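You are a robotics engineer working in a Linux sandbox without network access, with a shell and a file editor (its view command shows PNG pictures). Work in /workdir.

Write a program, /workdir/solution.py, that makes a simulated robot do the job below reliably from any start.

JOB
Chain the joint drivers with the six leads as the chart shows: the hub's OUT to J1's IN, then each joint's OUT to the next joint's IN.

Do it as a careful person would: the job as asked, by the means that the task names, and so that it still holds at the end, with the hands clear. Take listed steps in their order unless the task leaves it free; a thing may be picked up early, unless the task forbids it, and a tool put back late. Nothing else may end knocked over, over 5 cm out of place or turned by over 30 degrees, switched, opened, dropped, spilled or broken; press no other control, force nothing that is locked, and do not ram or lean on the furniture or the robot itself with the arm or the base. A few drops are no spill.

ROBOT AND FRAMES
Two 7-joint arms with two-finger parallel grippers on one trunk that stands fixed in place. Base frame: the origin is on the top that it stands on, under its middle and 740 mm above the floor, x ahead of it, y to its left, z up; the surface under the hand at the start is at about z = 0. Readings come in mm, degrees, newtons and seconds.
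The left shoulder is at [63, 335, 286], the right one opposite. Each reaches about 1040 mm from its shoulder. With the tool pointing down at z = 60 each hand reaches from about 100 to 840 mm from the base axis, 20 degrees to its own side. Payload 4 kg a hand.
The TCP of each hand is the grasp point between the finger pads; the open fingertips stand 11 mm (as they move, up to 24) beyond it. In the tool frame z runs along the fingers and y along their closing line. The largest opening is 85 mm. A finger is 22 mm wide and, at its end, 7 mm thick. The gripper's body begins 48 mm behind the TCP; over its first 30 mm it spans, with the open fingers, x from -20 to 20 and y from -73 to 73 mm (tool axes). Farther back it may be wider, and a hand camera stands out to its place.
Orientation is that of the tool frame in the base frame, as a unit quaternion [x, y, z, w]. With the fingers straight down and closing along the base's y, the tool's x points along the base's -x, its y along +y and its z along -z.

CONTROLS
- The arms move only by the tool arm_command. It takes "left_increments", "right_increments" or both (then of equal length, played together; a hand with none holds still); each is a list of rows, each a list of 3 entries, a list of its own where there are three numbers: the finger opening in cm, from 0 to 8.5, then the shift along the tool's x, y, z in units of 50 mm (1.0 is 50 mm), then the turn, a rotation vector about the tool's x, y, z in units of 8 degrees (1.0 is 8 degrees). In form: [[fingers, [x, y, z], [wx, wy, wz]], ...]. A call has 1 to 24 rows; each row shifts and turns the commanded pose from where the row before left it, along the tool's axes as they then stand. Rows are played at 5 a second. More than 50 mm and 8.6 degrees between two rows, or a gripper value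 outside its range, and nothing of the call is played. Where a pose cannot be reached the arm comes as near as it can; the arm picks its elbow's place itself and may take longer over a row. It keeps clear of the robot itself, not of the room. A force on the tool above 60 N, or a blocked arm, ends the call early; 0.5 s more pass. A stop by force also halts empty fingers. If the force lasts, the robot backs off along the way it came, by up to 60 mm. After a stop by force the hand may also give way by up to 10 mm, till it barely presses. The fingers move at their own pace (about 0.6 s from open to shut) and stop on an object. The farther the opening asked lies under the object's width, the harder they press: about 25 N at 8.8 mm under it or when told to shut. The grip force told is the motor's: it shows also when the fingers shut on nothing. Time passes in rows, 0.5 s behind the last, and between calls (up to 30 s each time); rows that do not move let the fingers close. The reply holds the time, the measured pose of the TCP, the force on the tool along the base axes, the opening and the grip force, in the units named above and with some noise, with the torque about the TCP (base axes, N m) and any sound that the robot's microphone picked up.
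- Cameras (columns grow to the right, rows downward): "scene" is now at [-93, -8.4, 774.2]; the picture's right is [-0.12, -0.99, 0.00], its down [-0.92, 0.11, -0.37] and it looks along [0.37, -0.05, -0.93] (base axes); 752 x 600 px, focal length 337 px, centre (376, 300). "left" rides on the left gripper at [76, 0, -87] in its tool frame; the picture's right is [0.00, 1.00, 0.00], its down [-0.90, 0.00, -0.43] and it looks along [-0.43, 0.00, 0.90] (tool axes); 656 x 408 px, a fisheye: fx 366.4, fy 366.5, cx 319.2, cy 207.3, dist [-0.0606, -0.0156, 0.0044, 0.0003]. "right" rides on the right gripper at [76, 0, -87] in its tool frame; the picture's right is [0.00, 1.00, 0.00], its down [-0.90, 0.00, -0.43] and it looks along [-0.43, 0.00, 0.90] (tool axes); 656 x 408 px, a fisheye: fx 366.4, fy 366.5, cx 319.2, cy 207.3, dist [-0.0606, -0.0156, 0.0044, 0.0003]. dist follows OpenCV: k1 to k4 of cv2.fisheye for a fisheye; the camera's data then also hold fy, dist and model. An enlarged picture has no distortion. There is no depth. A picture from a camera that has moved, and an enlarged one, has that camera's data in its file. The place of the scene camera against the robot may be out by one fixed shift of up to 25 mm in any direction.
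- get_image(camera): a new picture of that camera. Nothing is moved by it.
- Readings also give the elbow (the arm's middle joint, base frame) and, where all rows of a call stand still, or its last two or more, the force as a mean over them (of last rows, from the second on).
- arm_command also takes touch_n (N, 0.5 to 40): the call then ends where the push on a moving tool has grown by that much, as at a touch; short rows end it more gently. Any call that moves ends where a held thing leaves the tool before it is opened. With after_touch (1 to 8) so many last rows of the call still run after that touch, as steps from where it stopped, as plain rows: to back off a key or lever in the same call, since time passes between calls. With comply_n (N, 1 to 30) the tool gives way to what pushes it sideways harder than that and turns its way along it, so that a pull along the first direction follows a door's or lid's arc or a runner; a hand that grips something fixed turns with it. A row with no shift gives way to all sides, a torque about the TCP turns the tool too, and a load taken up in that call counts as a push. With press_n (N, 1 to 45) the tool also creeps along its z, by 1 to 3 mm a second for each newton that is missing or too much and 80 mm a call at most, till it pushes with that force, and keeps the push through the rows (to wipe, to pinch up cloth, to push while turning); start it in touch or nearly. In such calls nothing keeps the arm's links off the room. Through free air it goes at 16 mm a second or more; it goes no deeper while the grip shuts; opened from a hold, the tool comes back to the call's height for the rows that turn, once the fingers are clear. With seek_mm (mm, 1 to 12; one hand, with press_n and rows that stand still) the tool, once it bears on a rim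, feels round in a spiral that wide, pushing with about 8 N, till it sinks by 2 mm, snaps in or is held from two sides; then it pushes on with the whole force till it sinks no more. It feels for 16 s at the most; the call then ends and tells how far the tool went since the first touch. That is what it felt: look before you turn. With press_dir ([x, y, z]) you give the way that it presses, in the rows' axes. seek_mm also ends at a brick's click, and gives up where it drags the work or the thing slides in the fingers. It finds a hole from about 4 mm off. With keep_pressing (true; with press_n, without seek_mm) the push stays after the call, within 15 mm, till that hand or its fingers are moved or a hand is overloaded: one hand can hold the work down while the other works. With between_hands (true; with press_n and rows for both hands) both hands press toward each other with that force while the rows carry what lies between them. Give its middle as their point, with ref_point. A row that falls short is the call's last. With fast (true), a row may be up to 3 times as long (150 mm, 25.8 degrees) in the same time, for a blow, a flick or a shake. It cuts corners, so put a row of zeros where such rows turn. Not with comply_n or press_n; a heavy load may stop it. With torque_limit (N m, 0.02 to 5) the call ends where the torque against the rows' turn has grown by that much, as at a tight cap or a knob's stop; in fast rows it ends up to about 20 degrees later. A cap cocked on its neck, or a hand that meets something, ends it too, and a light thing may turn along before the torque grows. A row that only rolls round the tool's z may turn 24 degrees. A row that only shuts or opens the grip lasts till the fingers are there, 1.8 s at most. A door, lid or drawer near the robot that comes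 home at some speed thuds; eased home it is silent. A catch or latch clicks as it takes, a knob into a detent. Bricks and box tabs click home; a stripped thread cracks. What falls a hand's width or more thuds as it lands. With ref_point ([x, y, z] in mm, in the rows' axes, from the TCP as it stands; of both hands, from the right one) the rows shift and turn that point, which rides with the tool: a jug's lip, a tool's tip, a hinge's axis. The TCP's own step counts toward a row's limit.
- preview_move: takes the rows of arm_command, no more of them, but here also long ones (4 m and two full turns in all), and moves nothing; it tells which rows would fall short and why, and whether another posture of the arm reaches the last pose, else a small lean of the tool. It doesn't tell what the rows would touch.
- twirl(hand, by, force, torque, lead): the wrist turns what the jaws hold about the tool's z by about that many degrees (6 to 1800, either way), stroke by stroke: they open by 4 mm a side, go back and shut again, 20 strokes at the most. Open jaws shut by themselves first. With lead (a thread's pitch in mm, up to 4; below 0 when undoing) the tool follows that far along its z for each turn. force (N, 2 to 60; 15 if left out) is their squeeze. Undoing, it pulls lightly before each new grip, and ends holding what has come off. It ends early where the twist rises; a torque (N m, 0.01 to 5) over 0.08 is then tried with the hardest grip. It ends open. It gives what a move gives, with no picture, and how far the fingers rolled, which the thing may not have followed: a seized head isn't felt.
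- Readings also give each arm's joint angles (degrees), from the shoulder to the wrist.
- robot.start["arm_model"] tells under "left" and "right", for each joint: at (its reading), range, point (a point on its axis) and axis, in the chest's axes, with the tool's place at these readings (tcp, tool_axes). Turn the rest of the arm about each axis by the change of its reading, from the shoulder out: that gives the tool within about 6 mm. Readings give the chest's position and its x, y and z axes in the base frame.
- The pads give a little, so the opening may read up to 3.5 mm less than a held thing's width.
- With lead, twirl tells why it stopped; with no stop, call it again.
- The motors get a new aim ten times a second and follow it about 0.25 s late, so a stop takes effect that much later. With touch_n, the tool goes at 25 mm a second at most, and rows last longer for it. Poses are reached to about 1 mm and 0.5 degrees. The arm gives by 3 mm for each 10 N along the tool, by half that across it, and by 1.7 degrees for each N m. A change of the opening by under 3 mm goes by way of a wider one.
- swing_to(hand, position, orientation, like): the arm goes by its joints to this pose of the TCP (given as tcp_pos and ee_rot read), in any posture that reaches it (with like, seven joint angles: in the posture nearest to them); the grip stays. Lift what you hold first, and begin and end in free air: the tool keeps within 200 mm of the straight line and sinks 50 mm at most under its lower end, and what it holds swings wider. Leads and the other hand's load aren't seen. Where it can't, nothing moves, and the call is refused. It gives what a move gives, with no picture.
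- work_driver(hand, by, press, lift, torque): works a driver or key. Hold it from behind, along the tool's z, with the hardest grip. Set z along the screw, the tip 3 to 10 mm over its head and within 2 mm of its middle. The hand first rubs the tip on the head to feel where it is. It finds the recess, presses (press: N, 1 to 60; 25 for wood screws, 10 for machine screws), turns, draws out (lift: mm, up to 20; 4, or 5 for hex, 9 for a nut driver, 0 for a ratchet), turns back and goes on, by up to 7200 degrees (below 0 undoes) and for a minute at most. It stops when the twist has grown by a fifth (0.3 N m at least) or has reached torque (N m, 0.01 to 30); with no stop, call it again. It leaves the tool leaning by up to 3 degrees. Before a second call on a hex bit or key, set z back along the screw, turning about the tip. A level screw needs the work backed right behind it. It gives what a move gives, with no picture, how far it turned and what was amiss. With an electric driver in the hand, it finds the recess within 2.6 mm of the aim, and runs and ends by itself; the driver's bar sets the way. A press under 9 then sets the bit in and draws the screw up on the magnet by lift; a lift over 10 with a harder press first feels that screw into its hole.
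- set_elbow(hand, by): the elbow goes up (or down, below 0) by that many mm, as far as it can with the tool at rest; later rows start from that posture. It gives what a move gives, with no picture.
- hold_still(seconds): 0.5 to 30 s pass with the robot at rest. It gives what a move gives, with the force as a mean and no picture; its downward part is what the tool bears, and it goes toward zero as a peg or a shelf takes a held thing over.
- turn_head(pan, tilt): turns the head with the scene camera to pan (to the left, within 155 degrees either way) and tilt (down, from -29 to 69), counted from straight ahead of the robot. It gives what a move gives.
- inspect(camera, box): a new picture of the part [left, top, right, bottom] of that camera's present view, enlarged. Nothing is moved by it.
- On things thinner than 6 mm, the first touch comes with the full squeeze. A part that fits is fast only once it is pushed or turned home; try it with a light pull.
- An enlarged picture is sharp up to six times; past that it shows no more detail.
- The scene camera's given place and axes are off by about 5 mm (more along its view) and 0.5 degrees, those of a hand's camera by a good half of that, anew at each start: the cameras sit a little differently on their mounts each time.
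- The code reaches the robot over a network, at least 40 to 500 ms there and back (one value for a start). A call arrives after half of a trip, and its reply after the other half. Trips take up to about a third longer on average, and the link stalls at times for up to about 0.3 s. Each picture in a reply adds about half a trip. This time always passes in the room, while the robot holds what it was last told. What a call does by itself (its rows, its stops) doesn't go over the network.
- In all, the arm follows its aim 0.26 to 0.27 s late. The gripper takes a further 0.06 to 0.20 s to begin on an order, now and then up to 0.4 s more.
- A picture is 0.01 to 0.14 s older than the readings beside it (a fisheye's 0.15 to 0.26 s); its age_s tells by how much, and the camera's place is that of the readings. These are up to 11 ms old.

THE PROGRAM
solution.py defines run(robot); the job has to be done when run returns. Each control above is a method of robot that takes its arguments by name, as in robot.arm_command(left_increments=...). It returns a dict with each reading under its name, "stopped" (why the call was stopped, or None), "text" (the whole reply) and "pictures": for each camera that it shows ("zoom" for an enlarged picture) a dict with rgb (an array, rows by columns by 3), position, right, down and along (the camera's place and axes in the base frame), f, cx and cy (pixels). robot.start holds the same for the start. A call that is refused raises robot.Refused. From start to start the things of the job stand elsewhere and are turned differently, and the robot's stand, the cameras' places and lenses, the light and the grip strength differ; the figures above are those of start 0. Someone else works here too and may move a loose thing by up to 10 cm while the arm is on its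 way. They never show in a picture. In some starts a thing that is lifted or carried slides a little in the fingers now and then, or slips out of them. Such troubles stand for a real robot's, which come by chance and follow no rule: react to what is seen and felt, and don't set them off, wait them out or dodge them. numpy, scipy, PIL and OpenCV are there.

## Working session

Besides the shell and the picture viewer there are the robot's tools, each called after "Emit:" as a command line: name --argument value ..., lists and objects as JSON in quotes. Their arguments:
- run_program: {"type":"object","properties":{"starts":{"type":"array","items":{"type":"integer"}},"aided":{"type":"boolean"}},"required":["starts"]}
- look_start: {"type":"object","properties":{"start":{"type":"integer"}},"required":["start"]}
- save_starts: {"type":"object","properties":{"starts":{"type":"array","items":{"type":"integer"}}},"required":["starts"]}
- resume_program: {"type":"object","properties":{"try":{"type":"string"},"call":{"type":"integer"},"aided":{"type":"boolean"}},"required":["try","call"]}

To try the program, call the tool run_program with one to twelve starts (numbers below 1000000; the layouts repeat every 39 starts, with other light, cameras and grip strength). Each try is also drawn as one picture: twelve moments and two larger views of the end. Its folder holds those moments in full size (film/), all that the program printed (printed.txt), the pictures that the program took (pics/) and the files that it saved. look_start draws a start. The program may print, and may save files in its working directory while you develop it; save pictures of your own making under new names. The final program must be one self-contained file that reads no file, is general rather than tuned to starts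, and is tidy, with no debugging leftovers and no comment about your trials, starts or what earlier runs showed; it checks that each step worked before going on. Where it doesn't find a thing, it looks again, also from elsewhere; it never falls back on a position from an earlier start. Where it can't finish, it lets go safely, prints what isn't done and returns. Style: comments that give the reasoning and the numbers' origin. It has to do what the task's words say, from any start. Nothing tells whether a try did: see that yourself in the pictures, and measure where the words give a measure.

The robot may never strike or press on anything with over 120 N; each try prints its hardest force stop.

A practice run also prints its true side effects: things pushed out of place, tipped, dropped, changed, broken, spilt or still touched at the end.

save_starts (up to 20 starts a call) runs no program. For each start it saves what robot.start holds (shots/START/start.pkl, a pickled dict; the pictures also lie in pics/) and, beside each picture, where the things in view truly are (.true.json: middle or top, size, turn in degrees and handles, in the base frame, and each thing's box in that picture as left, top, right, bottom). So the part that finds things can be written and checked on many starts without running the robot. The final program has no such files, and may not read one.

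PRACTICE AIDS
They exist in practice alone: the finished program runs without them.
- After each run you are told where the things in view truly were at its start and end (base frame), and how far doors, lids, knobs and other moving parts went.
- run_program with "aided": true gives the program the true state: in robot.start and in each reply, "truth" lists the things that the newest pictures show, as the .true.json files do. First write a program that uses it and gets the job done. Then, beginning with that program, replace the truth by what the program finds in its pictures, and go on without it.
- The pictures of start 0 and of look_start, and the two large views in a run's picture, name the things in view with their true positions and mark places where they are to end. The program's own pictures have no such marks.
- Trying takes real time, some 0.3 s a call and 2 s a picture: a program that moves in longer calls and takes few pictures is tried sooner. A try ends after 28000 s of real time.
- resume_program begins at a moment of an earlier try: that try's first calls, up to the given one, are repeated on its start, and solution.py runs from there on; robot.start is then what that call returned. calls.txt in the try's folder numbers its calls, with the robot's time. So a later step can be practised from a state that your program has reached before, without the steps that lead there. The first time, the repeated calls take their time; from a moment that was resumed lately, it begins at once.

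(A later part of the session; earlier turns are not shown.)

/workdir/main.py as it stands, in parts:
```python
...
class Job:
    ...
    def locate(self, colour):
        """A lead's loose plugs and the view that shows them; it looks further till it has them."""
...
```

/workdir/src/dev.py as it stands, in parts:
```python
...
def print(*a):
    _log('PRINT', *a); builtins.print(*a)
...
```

View /workdir/tmp/m.png

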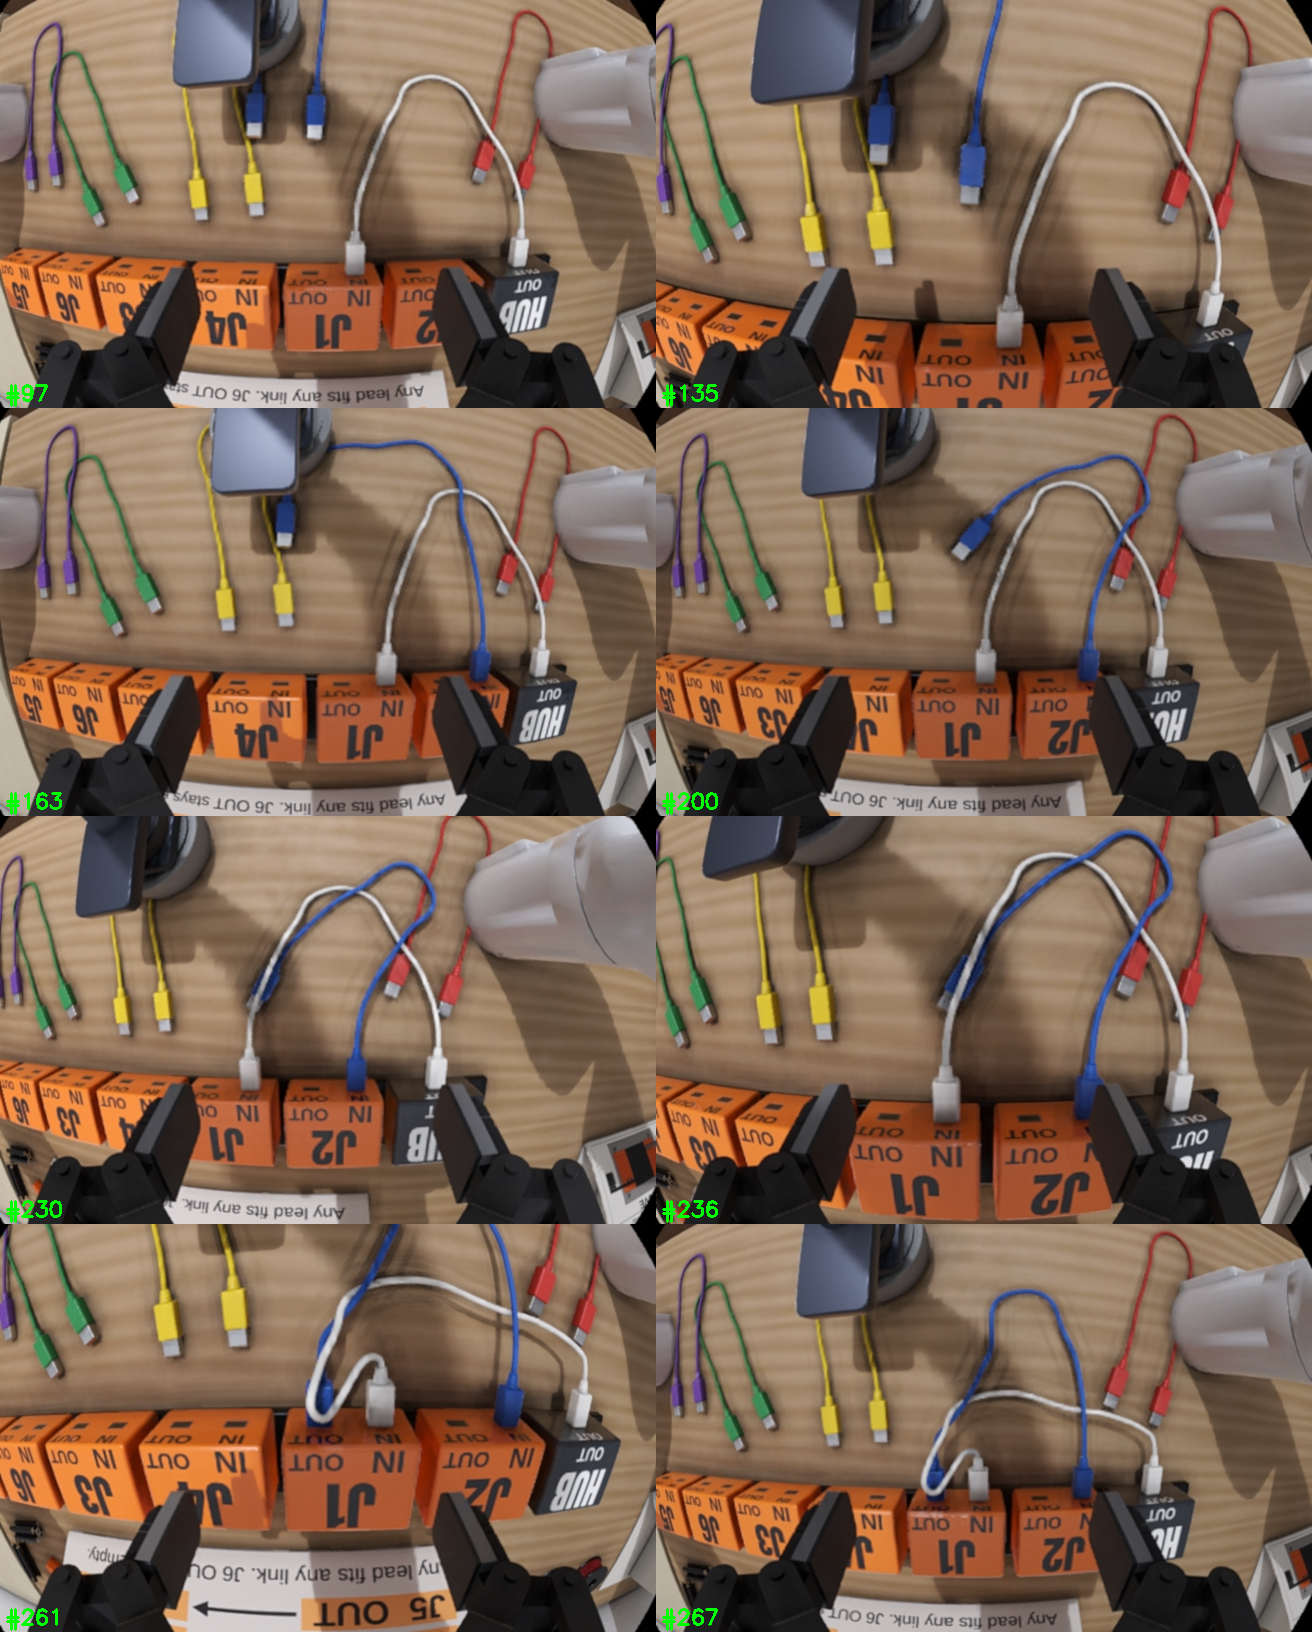

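```bash
cd /workdir && cat > tmp/t_twin.py <<'EOF'
import re,glob,numpy as np
AS={('HUB','OUT'):258,('J2','IN'):190,('J2','OUT'):154,('J1','IN'):104,('J1','OUT'):68,('J4','IN'):18,('J4','OUT'):-18,('J3','IN'):-68,('J3','OUT'):-104,('J6','IN'):-154,('J5','IN'):-240,('J5','OUT'):-276}
rows=[]
for f in sorted(glob.glob('runs/02[05]_*/dev.log')):
    t=open(f).read(); m=re.search(r'ROW Row\(\[ *(\S+) +(\S+)',t); fx,my=float(m[1]),float(m[2])
    at=t.split('> plug_in')[1:]
    P=lambda a:[(c,float(x),float(y),float(h)) for c,x,y,h in re.findall(r'(\w+)\((\S+?),(\S+?),7,h(\S+?),',re.search(r'< locate.*',a).group(0))] if '< locate' in a else []
    for i,(a,b) in enumerate(zip(at,at[1:])):
        pa,pb=P(a),P(b)
        if len(pa)==2 and len(pb)==1 and '< insert True' in a and pa[0][0]==pb[0][0] and 'fetch' not in a:
            m=re.search(r"> pick M\(\S+ \w+ \w+\((\S+?),(\S+?),.*?\('(\w+)', '(\w+)'",a); x,y=float(m[1]),float(m[2])
            pa.sort(key=lambda p:np.hypot(p[1]-x,p[2]-y)); sy=my+AS[m[3],m[4]]
            n=next((k+1 for k,c in enumerate(at[i+1:]) if '< insert True' in c),99)
            s=np.sign(pa[0][2]-pa[1][2])
            rows.append((f.split('/')[1],pa[0][0],m[3]+m[4][0],pa[0][1]-fx,s*(pa[0][2]-sy),s*pa[0][3],pa[1][1]-fx,s*(pa[1][2]-sy),s*pa[1][3],pb[0][1]-fx,s*(pb[0][2]-sy),s*pb[0][3],n))
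rows.sort(key=lambda r:r[7])
for r in rows: print(r[0][2:].replace('_start',':'),*r[1:3],' | ',*[f'{v:.0f}' for v in r[3:6]],' | ',*[f'{v:.0f}' for v in r[6:9]],' -> ',*[f'{v:.0f}' for v in r[9:12]],'' if r[12]==1 else f'  n={r[12]}')
EOF
python3 tmp/t_twin.py
```

```text
0:36 whi HUBO  |  -116 -113 0  |  -121 -435 -52  ->  -156 -224 -86   n=2
0:0 pur J4O  |  -28 -267 -4  |  -32 -319 -6  ->  -71 -218 -58 
5:15 pur J4O  |  -44 -258 9  |  -36 -310 8  ->  -68 -219 -58 
0:9 pur J4O  |  -47 -253 4  |  -42 -305 4  ->  -70 -216 -57 
5:8 pur J4O  |  -61 -252 14  |  -48 -303 12  ->  -73 -214 -57   n=2
0:2 pur J4O  |  -68 -242 14  |  -56 -295 12  ->  -75 -210 -57 
0:25 pur J4O  |  -84 -238 12  |  -73 -288 11  ->  -83 -217 -62   n=2
5:11 pur J4O  |  -64 -229 -20  |  -82 -277 -20  ->  -92 -220 -64   n=3
5:6 pur J4O  |  -85 -226 12  |  -75 -277 11  ->  -82 -226 -63   n=2
5:1 pur J4O  |  -35 -223 -6  |  -42 -275 -8  ->  -63 -212 -56 
0:36 pur J4O  |  -75 -220 -16  |  -90 -270 -17  ->  -96 -228 -66   n=2
5:19 pur J4O  |  -67 -213 3  |  -66 -267 0  ->  -76 -210 -57 
5:20 pur J4O  |  -93 -212 0  |  -94 -264 -2  ->  -98 -226 -66   n=2
0:12 pur J4O  |  -64 -211 -6  |  -69 -263 -4  ->  -79 -214 -60 
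5:17 pur J4O  |  -94 -220 31  |  -67 -262 31  ->  -41 -215 -49 
0:31 yel J2O  |  -51 -196 -34  |  -122 -260 -49  ->  -123 -230 -74 
0:36 yel J2O  |  -79 -192 3  |  -76 -244 3  ->  -79 -230 -63 
0:25 red J5O  |  -53 -115 4  |  -119 -243 -31  ->  -132 -250 -72   n=2
0:0 yel J2O  |  -76 -191 -8  |  -83 -242 -6  ->  -86 -230 -63 
0:27 pur J4O  |  -67 -200 34  |  -38 -242 34  ->  -26 -213 -44   n=2
5:17 yel J2O  |  -56 -193 4  |  -57 -239 4  ->  -13 -248 -46   n=2
0:5 yel J2O  |  -54 -188 -18  |  -71 -238 -18  ->  -74 -237 -46 
0:5 pur J4O  |  -39 -185 -2  |  -40 -237 -2  ->  -50 -214 -52 
5:7 yel J2O  |  -56 -185 -6  |  -61 -237 -4  ->  -66 -236 -54 
5:19 yel J2O  |  -86 -186 -14  |  -99 -236 -16  ->  -98 -233 -68 
0:4 pur J4O  |  -135 -174 0  |  -126 -236 -4  ->  -124 -232 -76   n=2
0:12 yel J2O  |  -105 -184 -8  |  -112 -236 -8  ->  -110 -233 -71 
5:11 yel J2O  |  -99 -188 -28  |  -123 -234 -28  ->  -123 -231 -74 
5:14 pur J4O  |  -136 -182 17  |  -121 -232 16  ->  -114 -232 -72 
0:18 pur J4O  |  -52 -183 -30  |  -79 -228 -31  ->  -79 -229 -57 
0:25 yel J2O  |  -34 -176 0  |  -35 -228 0  ->  -43 -213 -51 
0:18 yel J2O  |  -116 -173 -11  |  -129 -224 -20  ->  -139 -236 -71 
0:2 yel J2O  |  -93 -172 0  |  -94 -223 0  ->  -92 -224 -64 
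5:22 yel J2O  |  -116 -171 -2  |  -112 -220 -6  ->  -107 -222 -68 
5:20 yel J2O  |  -96 -172 14  |  -91 -219 12  ->  -32 -235 -46 
0:4 yel J2O  |  -101 -165 -3  |  -101 -218 0  ->  -65 -225 -58 
5:15 yel J2O  |  -75 -184 -58  |  -114 -217 -56  ->  -116 -215 -66 
5:8 yel J2O  |  -54 -168 3  |  -54 -215 20  ->  -40 -212 -50 
5:15 gre J4I  |  -89 -160 0  |  -89 -212 0  ->  -86 -213 -62 
0:0 gre J4I  |  -30 -159 -3  |  -33 -210 -3  ->  -34 -208 -48 
5:14 yel J2O  |  -95 -185 -66  |  -134 -210 -64  ->  -135 -207 -69 
0:4 gre J4I  |  -50 -156 6  |  -46 -207 6  ->  -46 -200 -46 
0:9 gre J4I  |  -57 -155 -11  |  -68 -206 -12  ->  -67 -206 -54 
0:12 gre J4I  |  -105 -153 -2  |  -106 -205 -2  ->  -103 -208 -64 
5:15 whi HUBO  |  -144 -150 -2  |  -144 -203 -3  ->  -158 -222 -76   n=2
5:6 yel J2O  |  -131 -151 6  |  -126 -203 6  ->  -61 -208 -54 
5:11 gre J4I  |  -134 -152 -9  |  -142 -203 -9  ->  -138 -208 -76 
0:27 yel J2O  |  -40 -150 11  |  -30 -200 12  ->  -29 -199 -43 
5:19 gre J4I  |  -88 -149 18  |  -71 -200 17  ->  -65 -203 -52 
5:8 gre J4I  |  -74 -163 -30  |  -90 -199 -17  ->  -90 -204 -58 
0:31 pur J4O  |  -43 -149 -22  |  -61 -199 -20  ->  -60 -201 -49 
0:25 gre J4I  |  -47 -144 9  |  -38 -195 9  ->  -37 -195 -44 
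5:6 gre J4I  |  -120 -148 28  |  -96 -195 28  ->  -84 -205 -58 
0:2 gre J4I  |  -83 -141 8  |  -76 -194 8  ->  -73 -198 -52 
5:22 pur J4O  |  -109 -139 4  |  -104 -190 6  ->  -99 -197 -60 
0:9 yel J2O  |  -55 -159 -46  |  -101 -187 -46  ->  -97 -192 -58   n=2
0:36 red J5O  |  -57 -99 -14  |  -135 -186 -37  ->  -135 -186 -38   n=2
5:8 red J5O  |  -55 -105 -24  |  -165 -186 -57  ->  -165 -186 -63 
0:0 blu J2I  |  -59 -132 2  |  -57 -183 2  ->  -55 -186 -44 
5:7 blu J2I  |  -99 -131 0  |  -100 -183 0  ->  -96 -188 -58 
0:21 blu J2I  |  -84 7 6  |  -12 -182 -9  ->  -10 -187 -11   n=99
0:25 blu J2I  |  -68 -128 2  |  -66 -179 3  ->  -64 -185 -48 
0:18 blu J2I  |  -35 -127 -2  |  -38 -178 -3  ->  -35 -181 -37 
0:12 blu J2I  |  -108 -139 -2  |  -97 -177 4  ->  -91 -184 -56 
0:36 gre J4I  |  -141 -123 4  |  -138 -174 3  ->  -129 -186 -68 
5:14 gre J4I  |  -57 -122 -22  |  -67 -172 -22  ->  -66 -173 -49 
0:5 blu J2I  |  -68 -128 -51  |  -114 -171 -52  ->  -114 -172 -56 
5:8 blu J2I  |  -96 -109 -2  |  -109 -171 -6  ->  -104 -178 -58   n=3
5:13 blu J2I  |  -96 -110 -4  |  -123 -170 -3  ->  -123 -170 -2   n=4
0:31 blu J2I  |  -60 -118 8  |  -53 -169 8  ->  -48 -176 -42 
5:22 gre J4I  |  -27 -116 -2  |  -29 -169 -6  ->  -29 -170 -37 
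5:22 blu J2I  |  -44 -114 0  |  -47 -167 -6  ->  -44 -169 -37 
0:27 gre J4I  |  -56 -116 10  |  -47 -167 10  ->  -44 -169 -40 
5:15 blu J2I  |  -77 -118 2  |  -72 -166 0  ->  -43 -180 -32 
5:19 blu J2I  |  -82 -114 -6  |  -87 -166 -6  ->  -84 -171 -51 
5:11 blu J2I  |  -86 -113 -14  |  -99 -163 -14  ->  -96 -168 -54 
0:2 blu J2I  |  -46 -117 -22  |  -70 -162 -18  ->  -68 -165 -43 
0:4 blu J2I  |  -61 -107 18  |  -44 -157 18  ->  -38 -161 -36 
0:9 blu J2I  |  -62 -105 11  |  -52 -157 8  ->  -43 -171 -22   n=4
5:20 gre J4I  |  -91 -138 -77  |  -127 -156 -68  ->  -128 -155 -71 
5:14 blu J2I  |  -66 -106 9  |  -65 -156 12  ->  -11 -171 -23   n=2
0:27 whi HUBO  |  -123 -104 -17  |  -145 -151 -16  ->  -80 -200 -50   n=3
0:36 blu J2I  |  -73 -101 16  |  -59 -151 16  ->  -52 -157 -38 
5:17 gre J4I  |  -85 -120 -70  |  -136 -148 -69  ->  -136 -150 -69 
5:8 whi HUBO  |  -154 -92 8  |  -148 -144 6  ->  -142 -160 -37 
5:6 blu J2I  |  -45 -114 -4  |  -43 -144 -4  ->  -38 -146 -32 
0:21 whi HUBO  |  -77 -67 -4  |  -120 -142 -23  ->  -114 -153 -57   n=3
5:7 whi HUBO  |  -108 -89 0  |  -107 -141 0  ->  -100 -152 -54 
0:0 whi HUBO  |  -101 -95 -16  |  -120 -141 -9  ->  -98 -160 -54 
0:31 whi HUBO  |  -49 -98 -22  |  -73 -141 -20  ->  -72 -143 -36   n=2
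5:17 whi HUBO  |  -128 -88 -11  |  -137 -140 -11  ->  -121 -134 -56 
5:1 blu J2I  |  -70 -90 20  |  -41 -136 20  ->  -26 -152 -11 
0:5 whi HUBO  |  -95 -84 -4  |  -98 -136 -3  ->  -93 -158 -37 
5:1 whi HUBO  |  -153 -87 24  |  -132 -136 23  ->  -108 -153 -58 
0:9 whi HUBO  |  -73 -82 3  |  -71 -135 3  ->  -52 -150 -29 
0:0 red J5O  |  -156 -124 -16  |  -107 -133 9  ->  -82 -159 -38 
5:6 whi HUBO  |  -148 -77 18  |  -133 -132 22  ->  -102 -141 -52 
5:19 whi HUBO  |  -39 -83 -26  |  -62 -130 -23  ->  -62 -132 -26 
0:18 whi HUBO  |  -124 -80 -17  |  -139 -129 -17  ->  -136 -142 -66 
5:14 whi HUBO  |  -64 -75 -9  |  -72 -128 -9  ->  -70 -132 -37 
5:17 blu J2I  |  -49 -41 14  |  -56 -127 8  ->  -51 -131 -34 
0:25 whi HUBO  |  -36 -76 -12  |  -46 -127 -12  ->  -45 -127 -29 
0:4 whi HUBO  |  -89 -75 -12  |  -101 -126 -14  ->  -97 -135 -51 
5:13 whi HUBO  |  -68 -74 11  |  -57 -125 11  ->  -52 -131 -34 
5:1 gre J4I  |  -180 -70 3  |  -180 -123 0  ->  -162 -157 -78 
0:12 whi HUBO  |  -87 -75 28  |  -65 -122 22  ->  -55 -130 -34 
5:20 whi HUBO  |  -69 -70 -14  |  -82 -121 -14  ->  -73 -127 -51 
5:22 whi HUBO  |  -113 -68 17  |  -98 -118 16  ->  -84 -135 -48 
0:5 gre J3O  |  -159 -7 2  |  -133 -117 -17  ->  -128 -129 -63   n=2
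0:31 gre J4I  |  -123 -53 44  |  -97 -114 0  ->  -82 -113 -74 
5:7 gre J3O  |  -189 8 48  |  -98 -111 12  ->  -114 -157 -63   n=2
5:7 pur J5I  |  -52 -58 -4  |  -57 -110 -6  ->  -54 -114 -28 
0:27 blu J2I  |  -35 -62 -31  |  -62 -106 -31  ->  -56 -112 -29 
5:11 whi J1I  |  -63 -49 8  |  -56 -101 8  ->  -49 -106 -28 
0:2 whi J1I  |  -70 -41 -16  |  -82 -91 -18  ->  -79 -92 -32 
5:1 yel J3I  |  -74 -20 40  |  -42 -79 43  ->  -30 -82 37   n=22
5:20 blu J1O  |  -33 22 6  |  -28 -30 6  ->  -28 -30 6   n=3
0:18 gre J3O  |  -59 36 38  |  -32 -11 46  ->  -24 -10 46   n=2
0:5 red J5O  |  -106 133 22  |  -80 90 -22  ->  -48 73 78   n=4
```

```bash
cd /workdir && wc -l src/*.py && cat src/p1_head.py && cat src/p3_arm.py
```

```text
   77 src/dev.py
   96 src/p1_head.py
  453 src/p2_see.py
  287 src/p3_arm.py
  631 src/p4_job.py
 1544 total
"""Chain the joint drivers: HUB OUT to J1 IN, then each joint's OUT to the next one's IN.

The scene camera reads the labels on the boxes. The hand cameras measure the sockets and
the plugs. Each plug is gripped from above, carried over the leads that are already in,
and pushed into its socket until it snaps. Lengths are in mm, angles in degrees, and
places in the base frame, whose z = 0 is the bench.
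"""
from collections import namedtuple
from itertools import product

import cv2
import numpy as np
from scipy.optimize import linear_sum_assignment
from scipy.spatial.transform import Rotation

# The chart, top to bottom. A socket is (box, port).
BOXES = ["HUB", "J1", "J2", "J3", "J4", "J5", "J6"]
LINKS = [((a, "OUT"), (b, "IN")) for a, b in zip(BOXES, BOXES[1:])]

# The boxes, as measured in the hand cameras' pictures. IN lies left of a driver's middle
# and OUT right of it; the hub's one socket is in its middle.
BOX_PITCH, BOX_TOP = 86.0, 68.0
SOCKET_Z, SOCKET_ASIDE = 40.0, 18.0
SOCKET_SIZE = (14.0, 11.0)
LABEL_BEHIND_FACE = 42.0

# A plug, measured likewise. Its origin is the middle of the body's front, which meets the
# box when the plug is home. x points out through the metal nose. Each part is
# (rear x, front x, rear half width, front half width, rear half height, front half height).
NOSE = (0.0, 12.0, 6.0, 6.0, 4.5, 4.5)
BODY = (-24.0, 0.0, 7.4, 7.4, 6.2, 6.2)
BOOT = (-34.0, -24.0, 2.8, 4.4, 2.0, 3.0)
TAIL = (-42.0, -34.0, 2.0, 2.0, 1.0, 1.0)
LYING_Z, REAR = 6.7, 24

# The gripper: half a finger's width, how far the tips stand beyond the TCP when the fingers
# are nearly shut, and where the camera sees the seam between the shut pads end.
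PAD_HALF, TIP, SEAM_END = 11.0, 23.5, 21.5
# Wide enough to pass a plug with 3.5 mm to spare, narrow enough to fit between two sockets' plugs.
OPENING = 22.0

# The head's mast stands on the origin: a round foot, a flat bracket that juts out over the
# bench (two opposite corners), and the pole. The arms stand on round feet too.
FOOT_RADIUS, MAST_RADIUS = 50.0, 28.0
BRACKET = ((-30.0, -34.0, 88.0), (76.0, 34.0, 107.0))
FEET = ((0.0, 0.0, 0.0), (60.0, 330.0, 0.0), (60.0, -330.0, 0.0))

# Colours as (log red/green, log blue/green), less the same for the bench's wood, which
# takes out brightness and colour cast. Each runs from its palest look to its deepest.
COLOURS = {
    "wood": ((-0.01, 0.02), (0.14, -0.11)),
    "orange": ((0.33, -0.35), (1.00, -1.20)),
    "red": ((0.38, 0.20), (1.30, 0.10)),
    "white": ((-0.12, 0.20), (-0.24, 0.36)),
    "blue": ((-0.42, 0.58), (-0.85, 1.10)),
    "yellow": ((-0.10, -0.30), (-0.05, -1.30)),
    "green": ((-0.45, -0.03), (-1.20, -0.45)),
    "purple": ((0.10, 0.65), (0.40, 1.20)),
}
LEADS = [name for name in COLOURS if name not in ("wood", "orange")]

# The print on the boxes' tops, 2 mm to a character: HUB, J, and the digits 1 to 6.
FONT = """
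###..###.###..###.#######. .....###. .###. ..#####.. .#####.. ...#####. ########. ..####..
###..###.###..###.######## .....###. ####. .#######. #######. ..######. ########. .######.
###..###.###..###.###..### .....###. ####. .#######. ######## ..######. ########. ########
###..###.###..###.###..### .....###. ####. ####.#### ###..### ..######. ###...... ###..###
###..###.###..###.###..### .....###. ####. ####.#### ##...### ..######. ###...... ###..##.
###..###.###..###.###..### .....###. .###. ####.#### ....#### .#######. #######.. ###.....
########.###..###.#######. .....###. .###. .....###. ...####. .###.###. ########. ######..
########.###..###.######.. .....###. .###. .....###. ...####. .##..###. ####.###. #######.
########.###..###.#######. .....###. .###. ....####. ...##### .##..###. .#...###. ########
###..###.###..###.###..### ###..###. .###. ...####.. ....#### ###..###. .....###. ###..###
###..###.###..###.###..### ###..###. .###. ...###... ###..### ###..###. ###..###. ###..###
###..###.###..###.###..### ###..###. .###. ..###.... ###..### ######### ###..###. ###..###
###..###.###..###.###..### ###..###. .###. .####.... ###..### ######### ###..###. ###..###
###..###.########.######## ########. .###. .####.... ######## ######### ########. ########
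###..###.########.######## .#######. .###. ######### #######. .....###. ########. #######.
###..###..######..#######. .######.. .###. ######### .######. .....###. .######.. .######.
"""

Plug = namedtuple("Plug", "colour x y z heading score")


def turn(axis, degrees):
    return Rotation.from_euler(axis, degrees, degrees=True).as_matrix()


def wrap(degrees):
    return (degrees + 180.0) % 360.0 - 180.0


def place(plug):
    return np.array([plug.x, plug.y, plug.z])


# ---------------------------------------------------------------------------- moving

class GaveUp(Exception):
    """The job can't go on; the message says why."""


# With all angles zero the fingers point down and close along y. Pitch leans the wrist ahead.
Pose = namedtuple("Pose", "point yaw pitch roll", defaults=[0.0])
DOWN = np.diag([-1.0, 1.0, -1.0])


def tool_axes(pose):
    return turn("ZXY", [pose.yaw, pose.roll, pose.pitch]) @ DOWN


def pose_of(point, axes):
    yaw, roll, pitch = Rotation.from_matrix(axes @ DOWN).as_euler("ZXY", degrees=True)
    return Pose(point, yaw, pitch, roll)


def pivoted(pose, plug, axis, degrees):
    """The pose turned about one of a plug's axes through the tip of its nose."""
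    own, tip = turn("z", plug.heading), on_plug(plug, [NOSE[1], 0.0, 0.0])
    matrix = own @ turn(axis, degrees) @ own.T
    return pose_of(tip + matrix @ (pose.point - tip), matrix @ tool_axes(pose))


def shifted(pose, by):
    return pose._replace(point=np.add(pose.point, by))


def drawn_back(pose, mm):
    return shifted(pose, -mm * tool_axes(pose)[:, 2])


class Arm:
    """One arm with its gripper and camera.

    Rows count from the commanded pose, not the measured one, so that pose is kept as the aim.
    """

    def __init__(self, job, hand):
        self.job, self.hand = job, hand
        self.side = 1 if hand == "left" else -1
        self.opening = 85.0
        self.camera_error = None
        self.aim = self.point, self.axes
        model = job.robot.start["arm_model"][hand]
        joints = np.array(model["point"], float)
        self.shoulder = joints[1] + job.robot.start["chest position"]
        self.wrist_length = np.linalg.norm(model["tcp"] - joints[5])

    def reading(self, name):
        return np.array(self.job.readings[f"{self.hand}_{name}"], float)

    @property
    def point(self):
        return self.reading("tcp_pos")

    @property
    def axes(self):
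        return Rotation.from_quat(self.reading("ee_rot")).as_matrix()

    @property
    def width(self):
        return float(self.reading("grip_width"))

    @property
    def pose(self):
        return pose_of(*self.aim)

    def unwound(self, yaw):
        """The last joint can't pass its stop, which lies a quarter turn toward the other arm."""
        return wrap(yaw - 90 * self.side) + 90 * self.side

    def may_reach(self, pose, margin=0.0):
        """A first sieve, by what the robot's previews allow.

        The elbow's range leaves 250 to 731 mm from shoulder to wrist. The camera has to stay
        100 mm from the other arm's first axis, the gripper and the wrist 117 mm.
        """
        wrist, *parts = pose.point + np.array(
            [(0, 0, -self.wrist_length), (54, 0, -122), (0, 0, -106), (0, 0, -250)]) @ tool_axes(pose).T
        room = np.linalg.norm((parts - self.shoulder * (1, -1, 1))[:, :2], axis=1) - (100, 117, 117)
        return 250 + margin < np.linalg.norm(wrist - self.shoulder) < 731 - margin and room.min() > margin

    def steps(self, path, step, swing):
        """Poses along straight lines from the aim through the path, at most so many mm and degrees apart."""
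        for start, goal in zip([self.pose, *path], path):
            a, b = (np.array([*p.point, self.unwound(p.yaw), p.pitch, p.roll]) for p in (start, goal))
            count = int(max(np.linalg.norm(b[:3] - a[:3]) / step, np.linalg.norm(b[3:] - a[3:]) / swing)) + 1
            for between in np.linspace(a, b, count + 1)[1:]:
                yield Pose(between[:3], *between[3:])

    def rows(self, path, step, swing):
        rows, (point, axes) = [], self.aim
        for pose in self.steps(path, step, swing):
            twist = Rotation.from_matrix(axes.T @ tool_axes(pose)).as_rotvec(degrees=True)
            rows.append([self.opening / 10, ((pose.point - point) @ axes / 50).tolist(), (twist / 8).tolist()])
            point, axes = pose.point, tool_axes(pose)
        return rows

    def still(self, count):
        return [[self.opening / 10, [0.0] * 3, [0.0] * 3]] * count

    def play(self, rows, **options):
        """Play rows, 24 to a call. False if something stopped them."""
        for first in range(0, len(rows), 24):
            if self.job.call("arm_command", **{f"{self.hand}_increments": rows[first:first + 24]},
                             **options)["stopped"]:
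                self.aim = self.point, self.axes
                return False
        return True

    def allows(self, *path):
        """Whether the path is clear of the room, which the robot doesn't know, and within its reach."""
        if not all(is_clear(pose, self.job.row) for pose in self.steps(path, 25, 20)):
            return False
        rows = self.rows(path, 2000, 100)
        return "fall short" not in self.job.robot.preview_move(**{f"{self.hand}_increments": rows})["text"]

    def route(self, *path):
        """The poses to pass on the way to a path, or None if there is no way.

        Close to the mast or the other arm the hand has no room to turn, so it may have to go by the middle.
        """
        middle = (240, self.side * np.clip(self.side * path[0].point[1], -170, 60), 170)
        for way in ([], [self.pose._replace(point=middle), path[0]._replace(point=middle)]):
            if self.allows(*way, *path):
                return way
        return None

    def go(self, *path, step=35, **options):
        """Move through the poses. True if the hand got to the last one."""
        point, axes = np.array(path[-1].point, float), tool_axes(path[-1])

        def arrived():
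            # Poses are reached to 1 mm and 0.5 degrees.
            twist = np.degrees(Rotation.from_matrix(self.axes.T @ axes).magnitude())
            return np.linalg.norm(self.point - point) < 1.8 and twist < 1.2

        for _ in range(2):
            if not self.play(self.rows(path, step, 7) + self.still(1), **options):
                return False
            if arrived() or self.play(self.still(1)) and arrived():
                self.aim = point, axes
                return True
            # The hand isn't just late: the aim has gone astray.
            self.aim, path = (self.point, self.axes), path[-1:]
        return np.linalg.norm(self.point - point) < 4

    def press(self, direction, newtons, seconds, path=(), **options):
        """Creep along a direction of the base frame till the hand pushes with this force, then ease off.

        The push is kept up while the hand goes through the path.
        """
        way = (direction @ self.axes).tolist()
        self.play(self.still(round(5 * seconds)) + self.rows(path, 4, 2), press_n=newtons, press_dir=way, **options)
        # The arm is springy: at 22 N its aim lies 15 mm beyond the hand, and would stay there.
        self.play(self.still(6), press_n=1.5, press_dir=way)
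        self.aim = self.point, self.axes

    def fingers(self, opening):
        self.opening = opening
        self.play(self.still(4))

    def rise(self, z):
        if self.point[2] < z - 5:
            self.go(shifted(self.pose, [0, 0, z - self.point[2]]))

    def swing(self, pose, like):
        """Change posture in free air. False if the robot refuses."""
        try:
            self.job.call("swing_to", hand=self.hand, position=[float(v) for v in pose.point], like=like,
                          orientation=Rotation.from_matrix(tool_axes(pose)).as_quat().tolist())
        except self.job.robot.Refused:
            return False
        self.aim = self.point, self.axes
        return np.linalg.norm(self.point - pose.point) < 20

    def park(self):
        """Out to the arm's own side, clear of the other arm and of the scene camera's view."""
        # A swing may sink by 50 mm, and the chart is 270 mm tall. It bulges toward the wall
        # behind the chart, unless the hand is first drawn in as close to the shoulder as it will end.
        self.rise(200)
        outward = (self.point - self.shoulder) * (1, 1, 0)
        x, y, _ = self.shoulder + outward * 370 / np.linalg.norm(outward)
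        self.go(Pose((max(x, 230), y, 380), 0, 0))
        return any(self.swing(Pose((x, 600 * self.side, 380), 90 * self.side, 0), [-45, 10, 0, 80, 0, 90, 135])
                   for x in (330, 260, 400))

    def unpark(self):
        """In front of the trunk, elbow up."""
        return any(self.swing(Pose((x, 0, 340), 0, 0), [60, 10, 0, 100, 0, 70, 120]) for x in (230, 280))

    def picture(self, around=None, size=120):
        """A picture from the hand's camera, whole or enlarged round a point."""
        shift = np.zeros(3) if self.camera_error is None else self.axes @ self.camera_error
        picture = Picture(self.job.robot.get_image(camera=self.hand)["pictures"][self.hand], shift)
        return picture if around is None else self.job.enlarge(self.hand, picture, [around], size / 2)

    def calibrate(self):
        self.fingers(0.0)
        error = mount_error(self.picture(self.point + self.axes @ [PAD_HALF, 0, 5]), self.point, self.axes)
        if error is not None and np.linalg.norm(error) < 10:
            self.camera_error = error

    def finger_outlines(self):
        """For each finger, points round its pad and round its links."""
        inner = self.width / 2
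        pad = [(x, y, z) for x in (-13, 13) for y in (inner - 2, inner + 16) for z in (TIP + 2, -30)]
        links = [(x, y, z) for x in (-22, 22) for y in (inner - 6, inner + 45) for z in (-13, -50)]
        return [self.point + np.multiply(part, (1, side, 1)) @ self.axes.T
                for part in (pad, links) for side in (-1, 1)]


def hand_points():
    """Points some 10 mm apart on the hand's outline, in tool axes."""
    # Pads, finger links, the gripper's body and the wrist as (half x, half y, z).
    sections = np.array([(11, 20, TIP), (11, 27, 15), (11, 27, -9), (19.5, 40, -14.5), (20, 60, -48),
                         (45, 60, -78), (45, 45, -130), (48, 48, -200), (48, 48, -360)])
    steps = np.linspace(-1, 1, 7)
    square = np.array([(a, b, 1) for a in steps for b in steps if 1 in (abs(a), abs(b))])
    rings = np.linspace(sections[:-1], sections[1:], 4).reshape(-1, 1, 3) * square
    camera = np.mgrid[50:101:12.5, -28:29:14, -112:-71:20].reshape(3, -1).T
    return np.vstack([rings.reshape(-1, 3), camera])


def is_clear(pose, row, seated=(), opening=OPENING, outline=hand_points()):
    """Whether the hand there stays off the bench, the mast, the boxes, their plugs and the chart."""
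    points = pose.point + outline @ tool_axes(pose).T
    x, y, z = points.T
    ahead, left, _ = row.local(points).T
    low, high = np.array(BRACKET)
    hits = [z < 0.5,
            np.hypot(x, y) < np.where(z < high[2], FOOT_RADIUS, MAST_RADIUS) + 5,
            ((points > low - 5) & (points < high + 5)).all(1),
            (ahead > -0.5) & (ahead < 65) & (np.abs(left) < 325) & (z < BOX_TOP + 1),
            # The chart stands 124 mm behind the boxes' fronts and leans back.
            (ahead > 110 + 0.45 * z) & (z < 290)]
    beside_plugs = (ahead > TAIL[0]) & (np.abs(z - SOCKET_Z) < 8)
    hits += [beside_plugs & (np.abs(left - row.aside(socket)) < 8 + (opening - OPENING) / 2) for socket in seated]
    return not np.any(hits)


class Grip(namedtuple("Grip", "back pitch reverse wide high", defaults=[False, 0.0])):
    """A way to hold a plug.

    back: how far behind its origin the fingertips close. pitch: how far the wrist leans toward its nose.
    reverse: whether the hand's camera is ahead of the fingers. wide: whether these come wide open.
    high: by how much they were kept from coming all the way down.
    """

    @property
    def on_body(self):
        return 8 < self.back < 25

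    @property
    def on_cable(self):
        return self.back > 25

    @property
    def opening(self):
        # A plug's place is known to about 3 mm, so the narrow opening is for where there is no more room.
        return (11.0 if self.on_cable else OPENING) + 10 * self.wide

    @property
    def awkwardness(self):
        return abs(self.pitch) / 10 + 3 * self.reverse + 1.5 * (not self.wide) + self.on_body * (self.back - 14) / 6

    def pose(self, plug):
        # Upright tips stop 5 mm over the bench and so pass over a 4 mm cable that lies there.
        # A leaning pad dips with one corner; the cable itself needs lower tips.
        height = max(1.5 if self.on_cable else 5.0, 2.0 + PAD_HALF * np.sin(np.radians(abs(self.pitch))))
        if self.back == REAR and 10 < self.pitch < 25:
            # Held this high, the plug can go home while the leaning fingers' links pass over the box's edge.
            height = 0.45 * self.pitch
        tips = on_plug(plug, [-self.back, 0.0, height + self.high - LYING_Z])
        pose = Pose(tips, plug.heading + 180, -self.pitch) if self.reverse else Pose(tips, plug.heading, self.pitch)
        return drawn_back(pose, TIP)


# The grips that may suit a socket, the easiest first.
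PUSHING_GRIPS = sorted((Grip(back, pitch, reverse) for back in (14, 17, REAR) for pitch in (0, 10, -10, 15, 22)
                        for reverse in (False, True)), key=lambda grip: grip.awkwardness)
```

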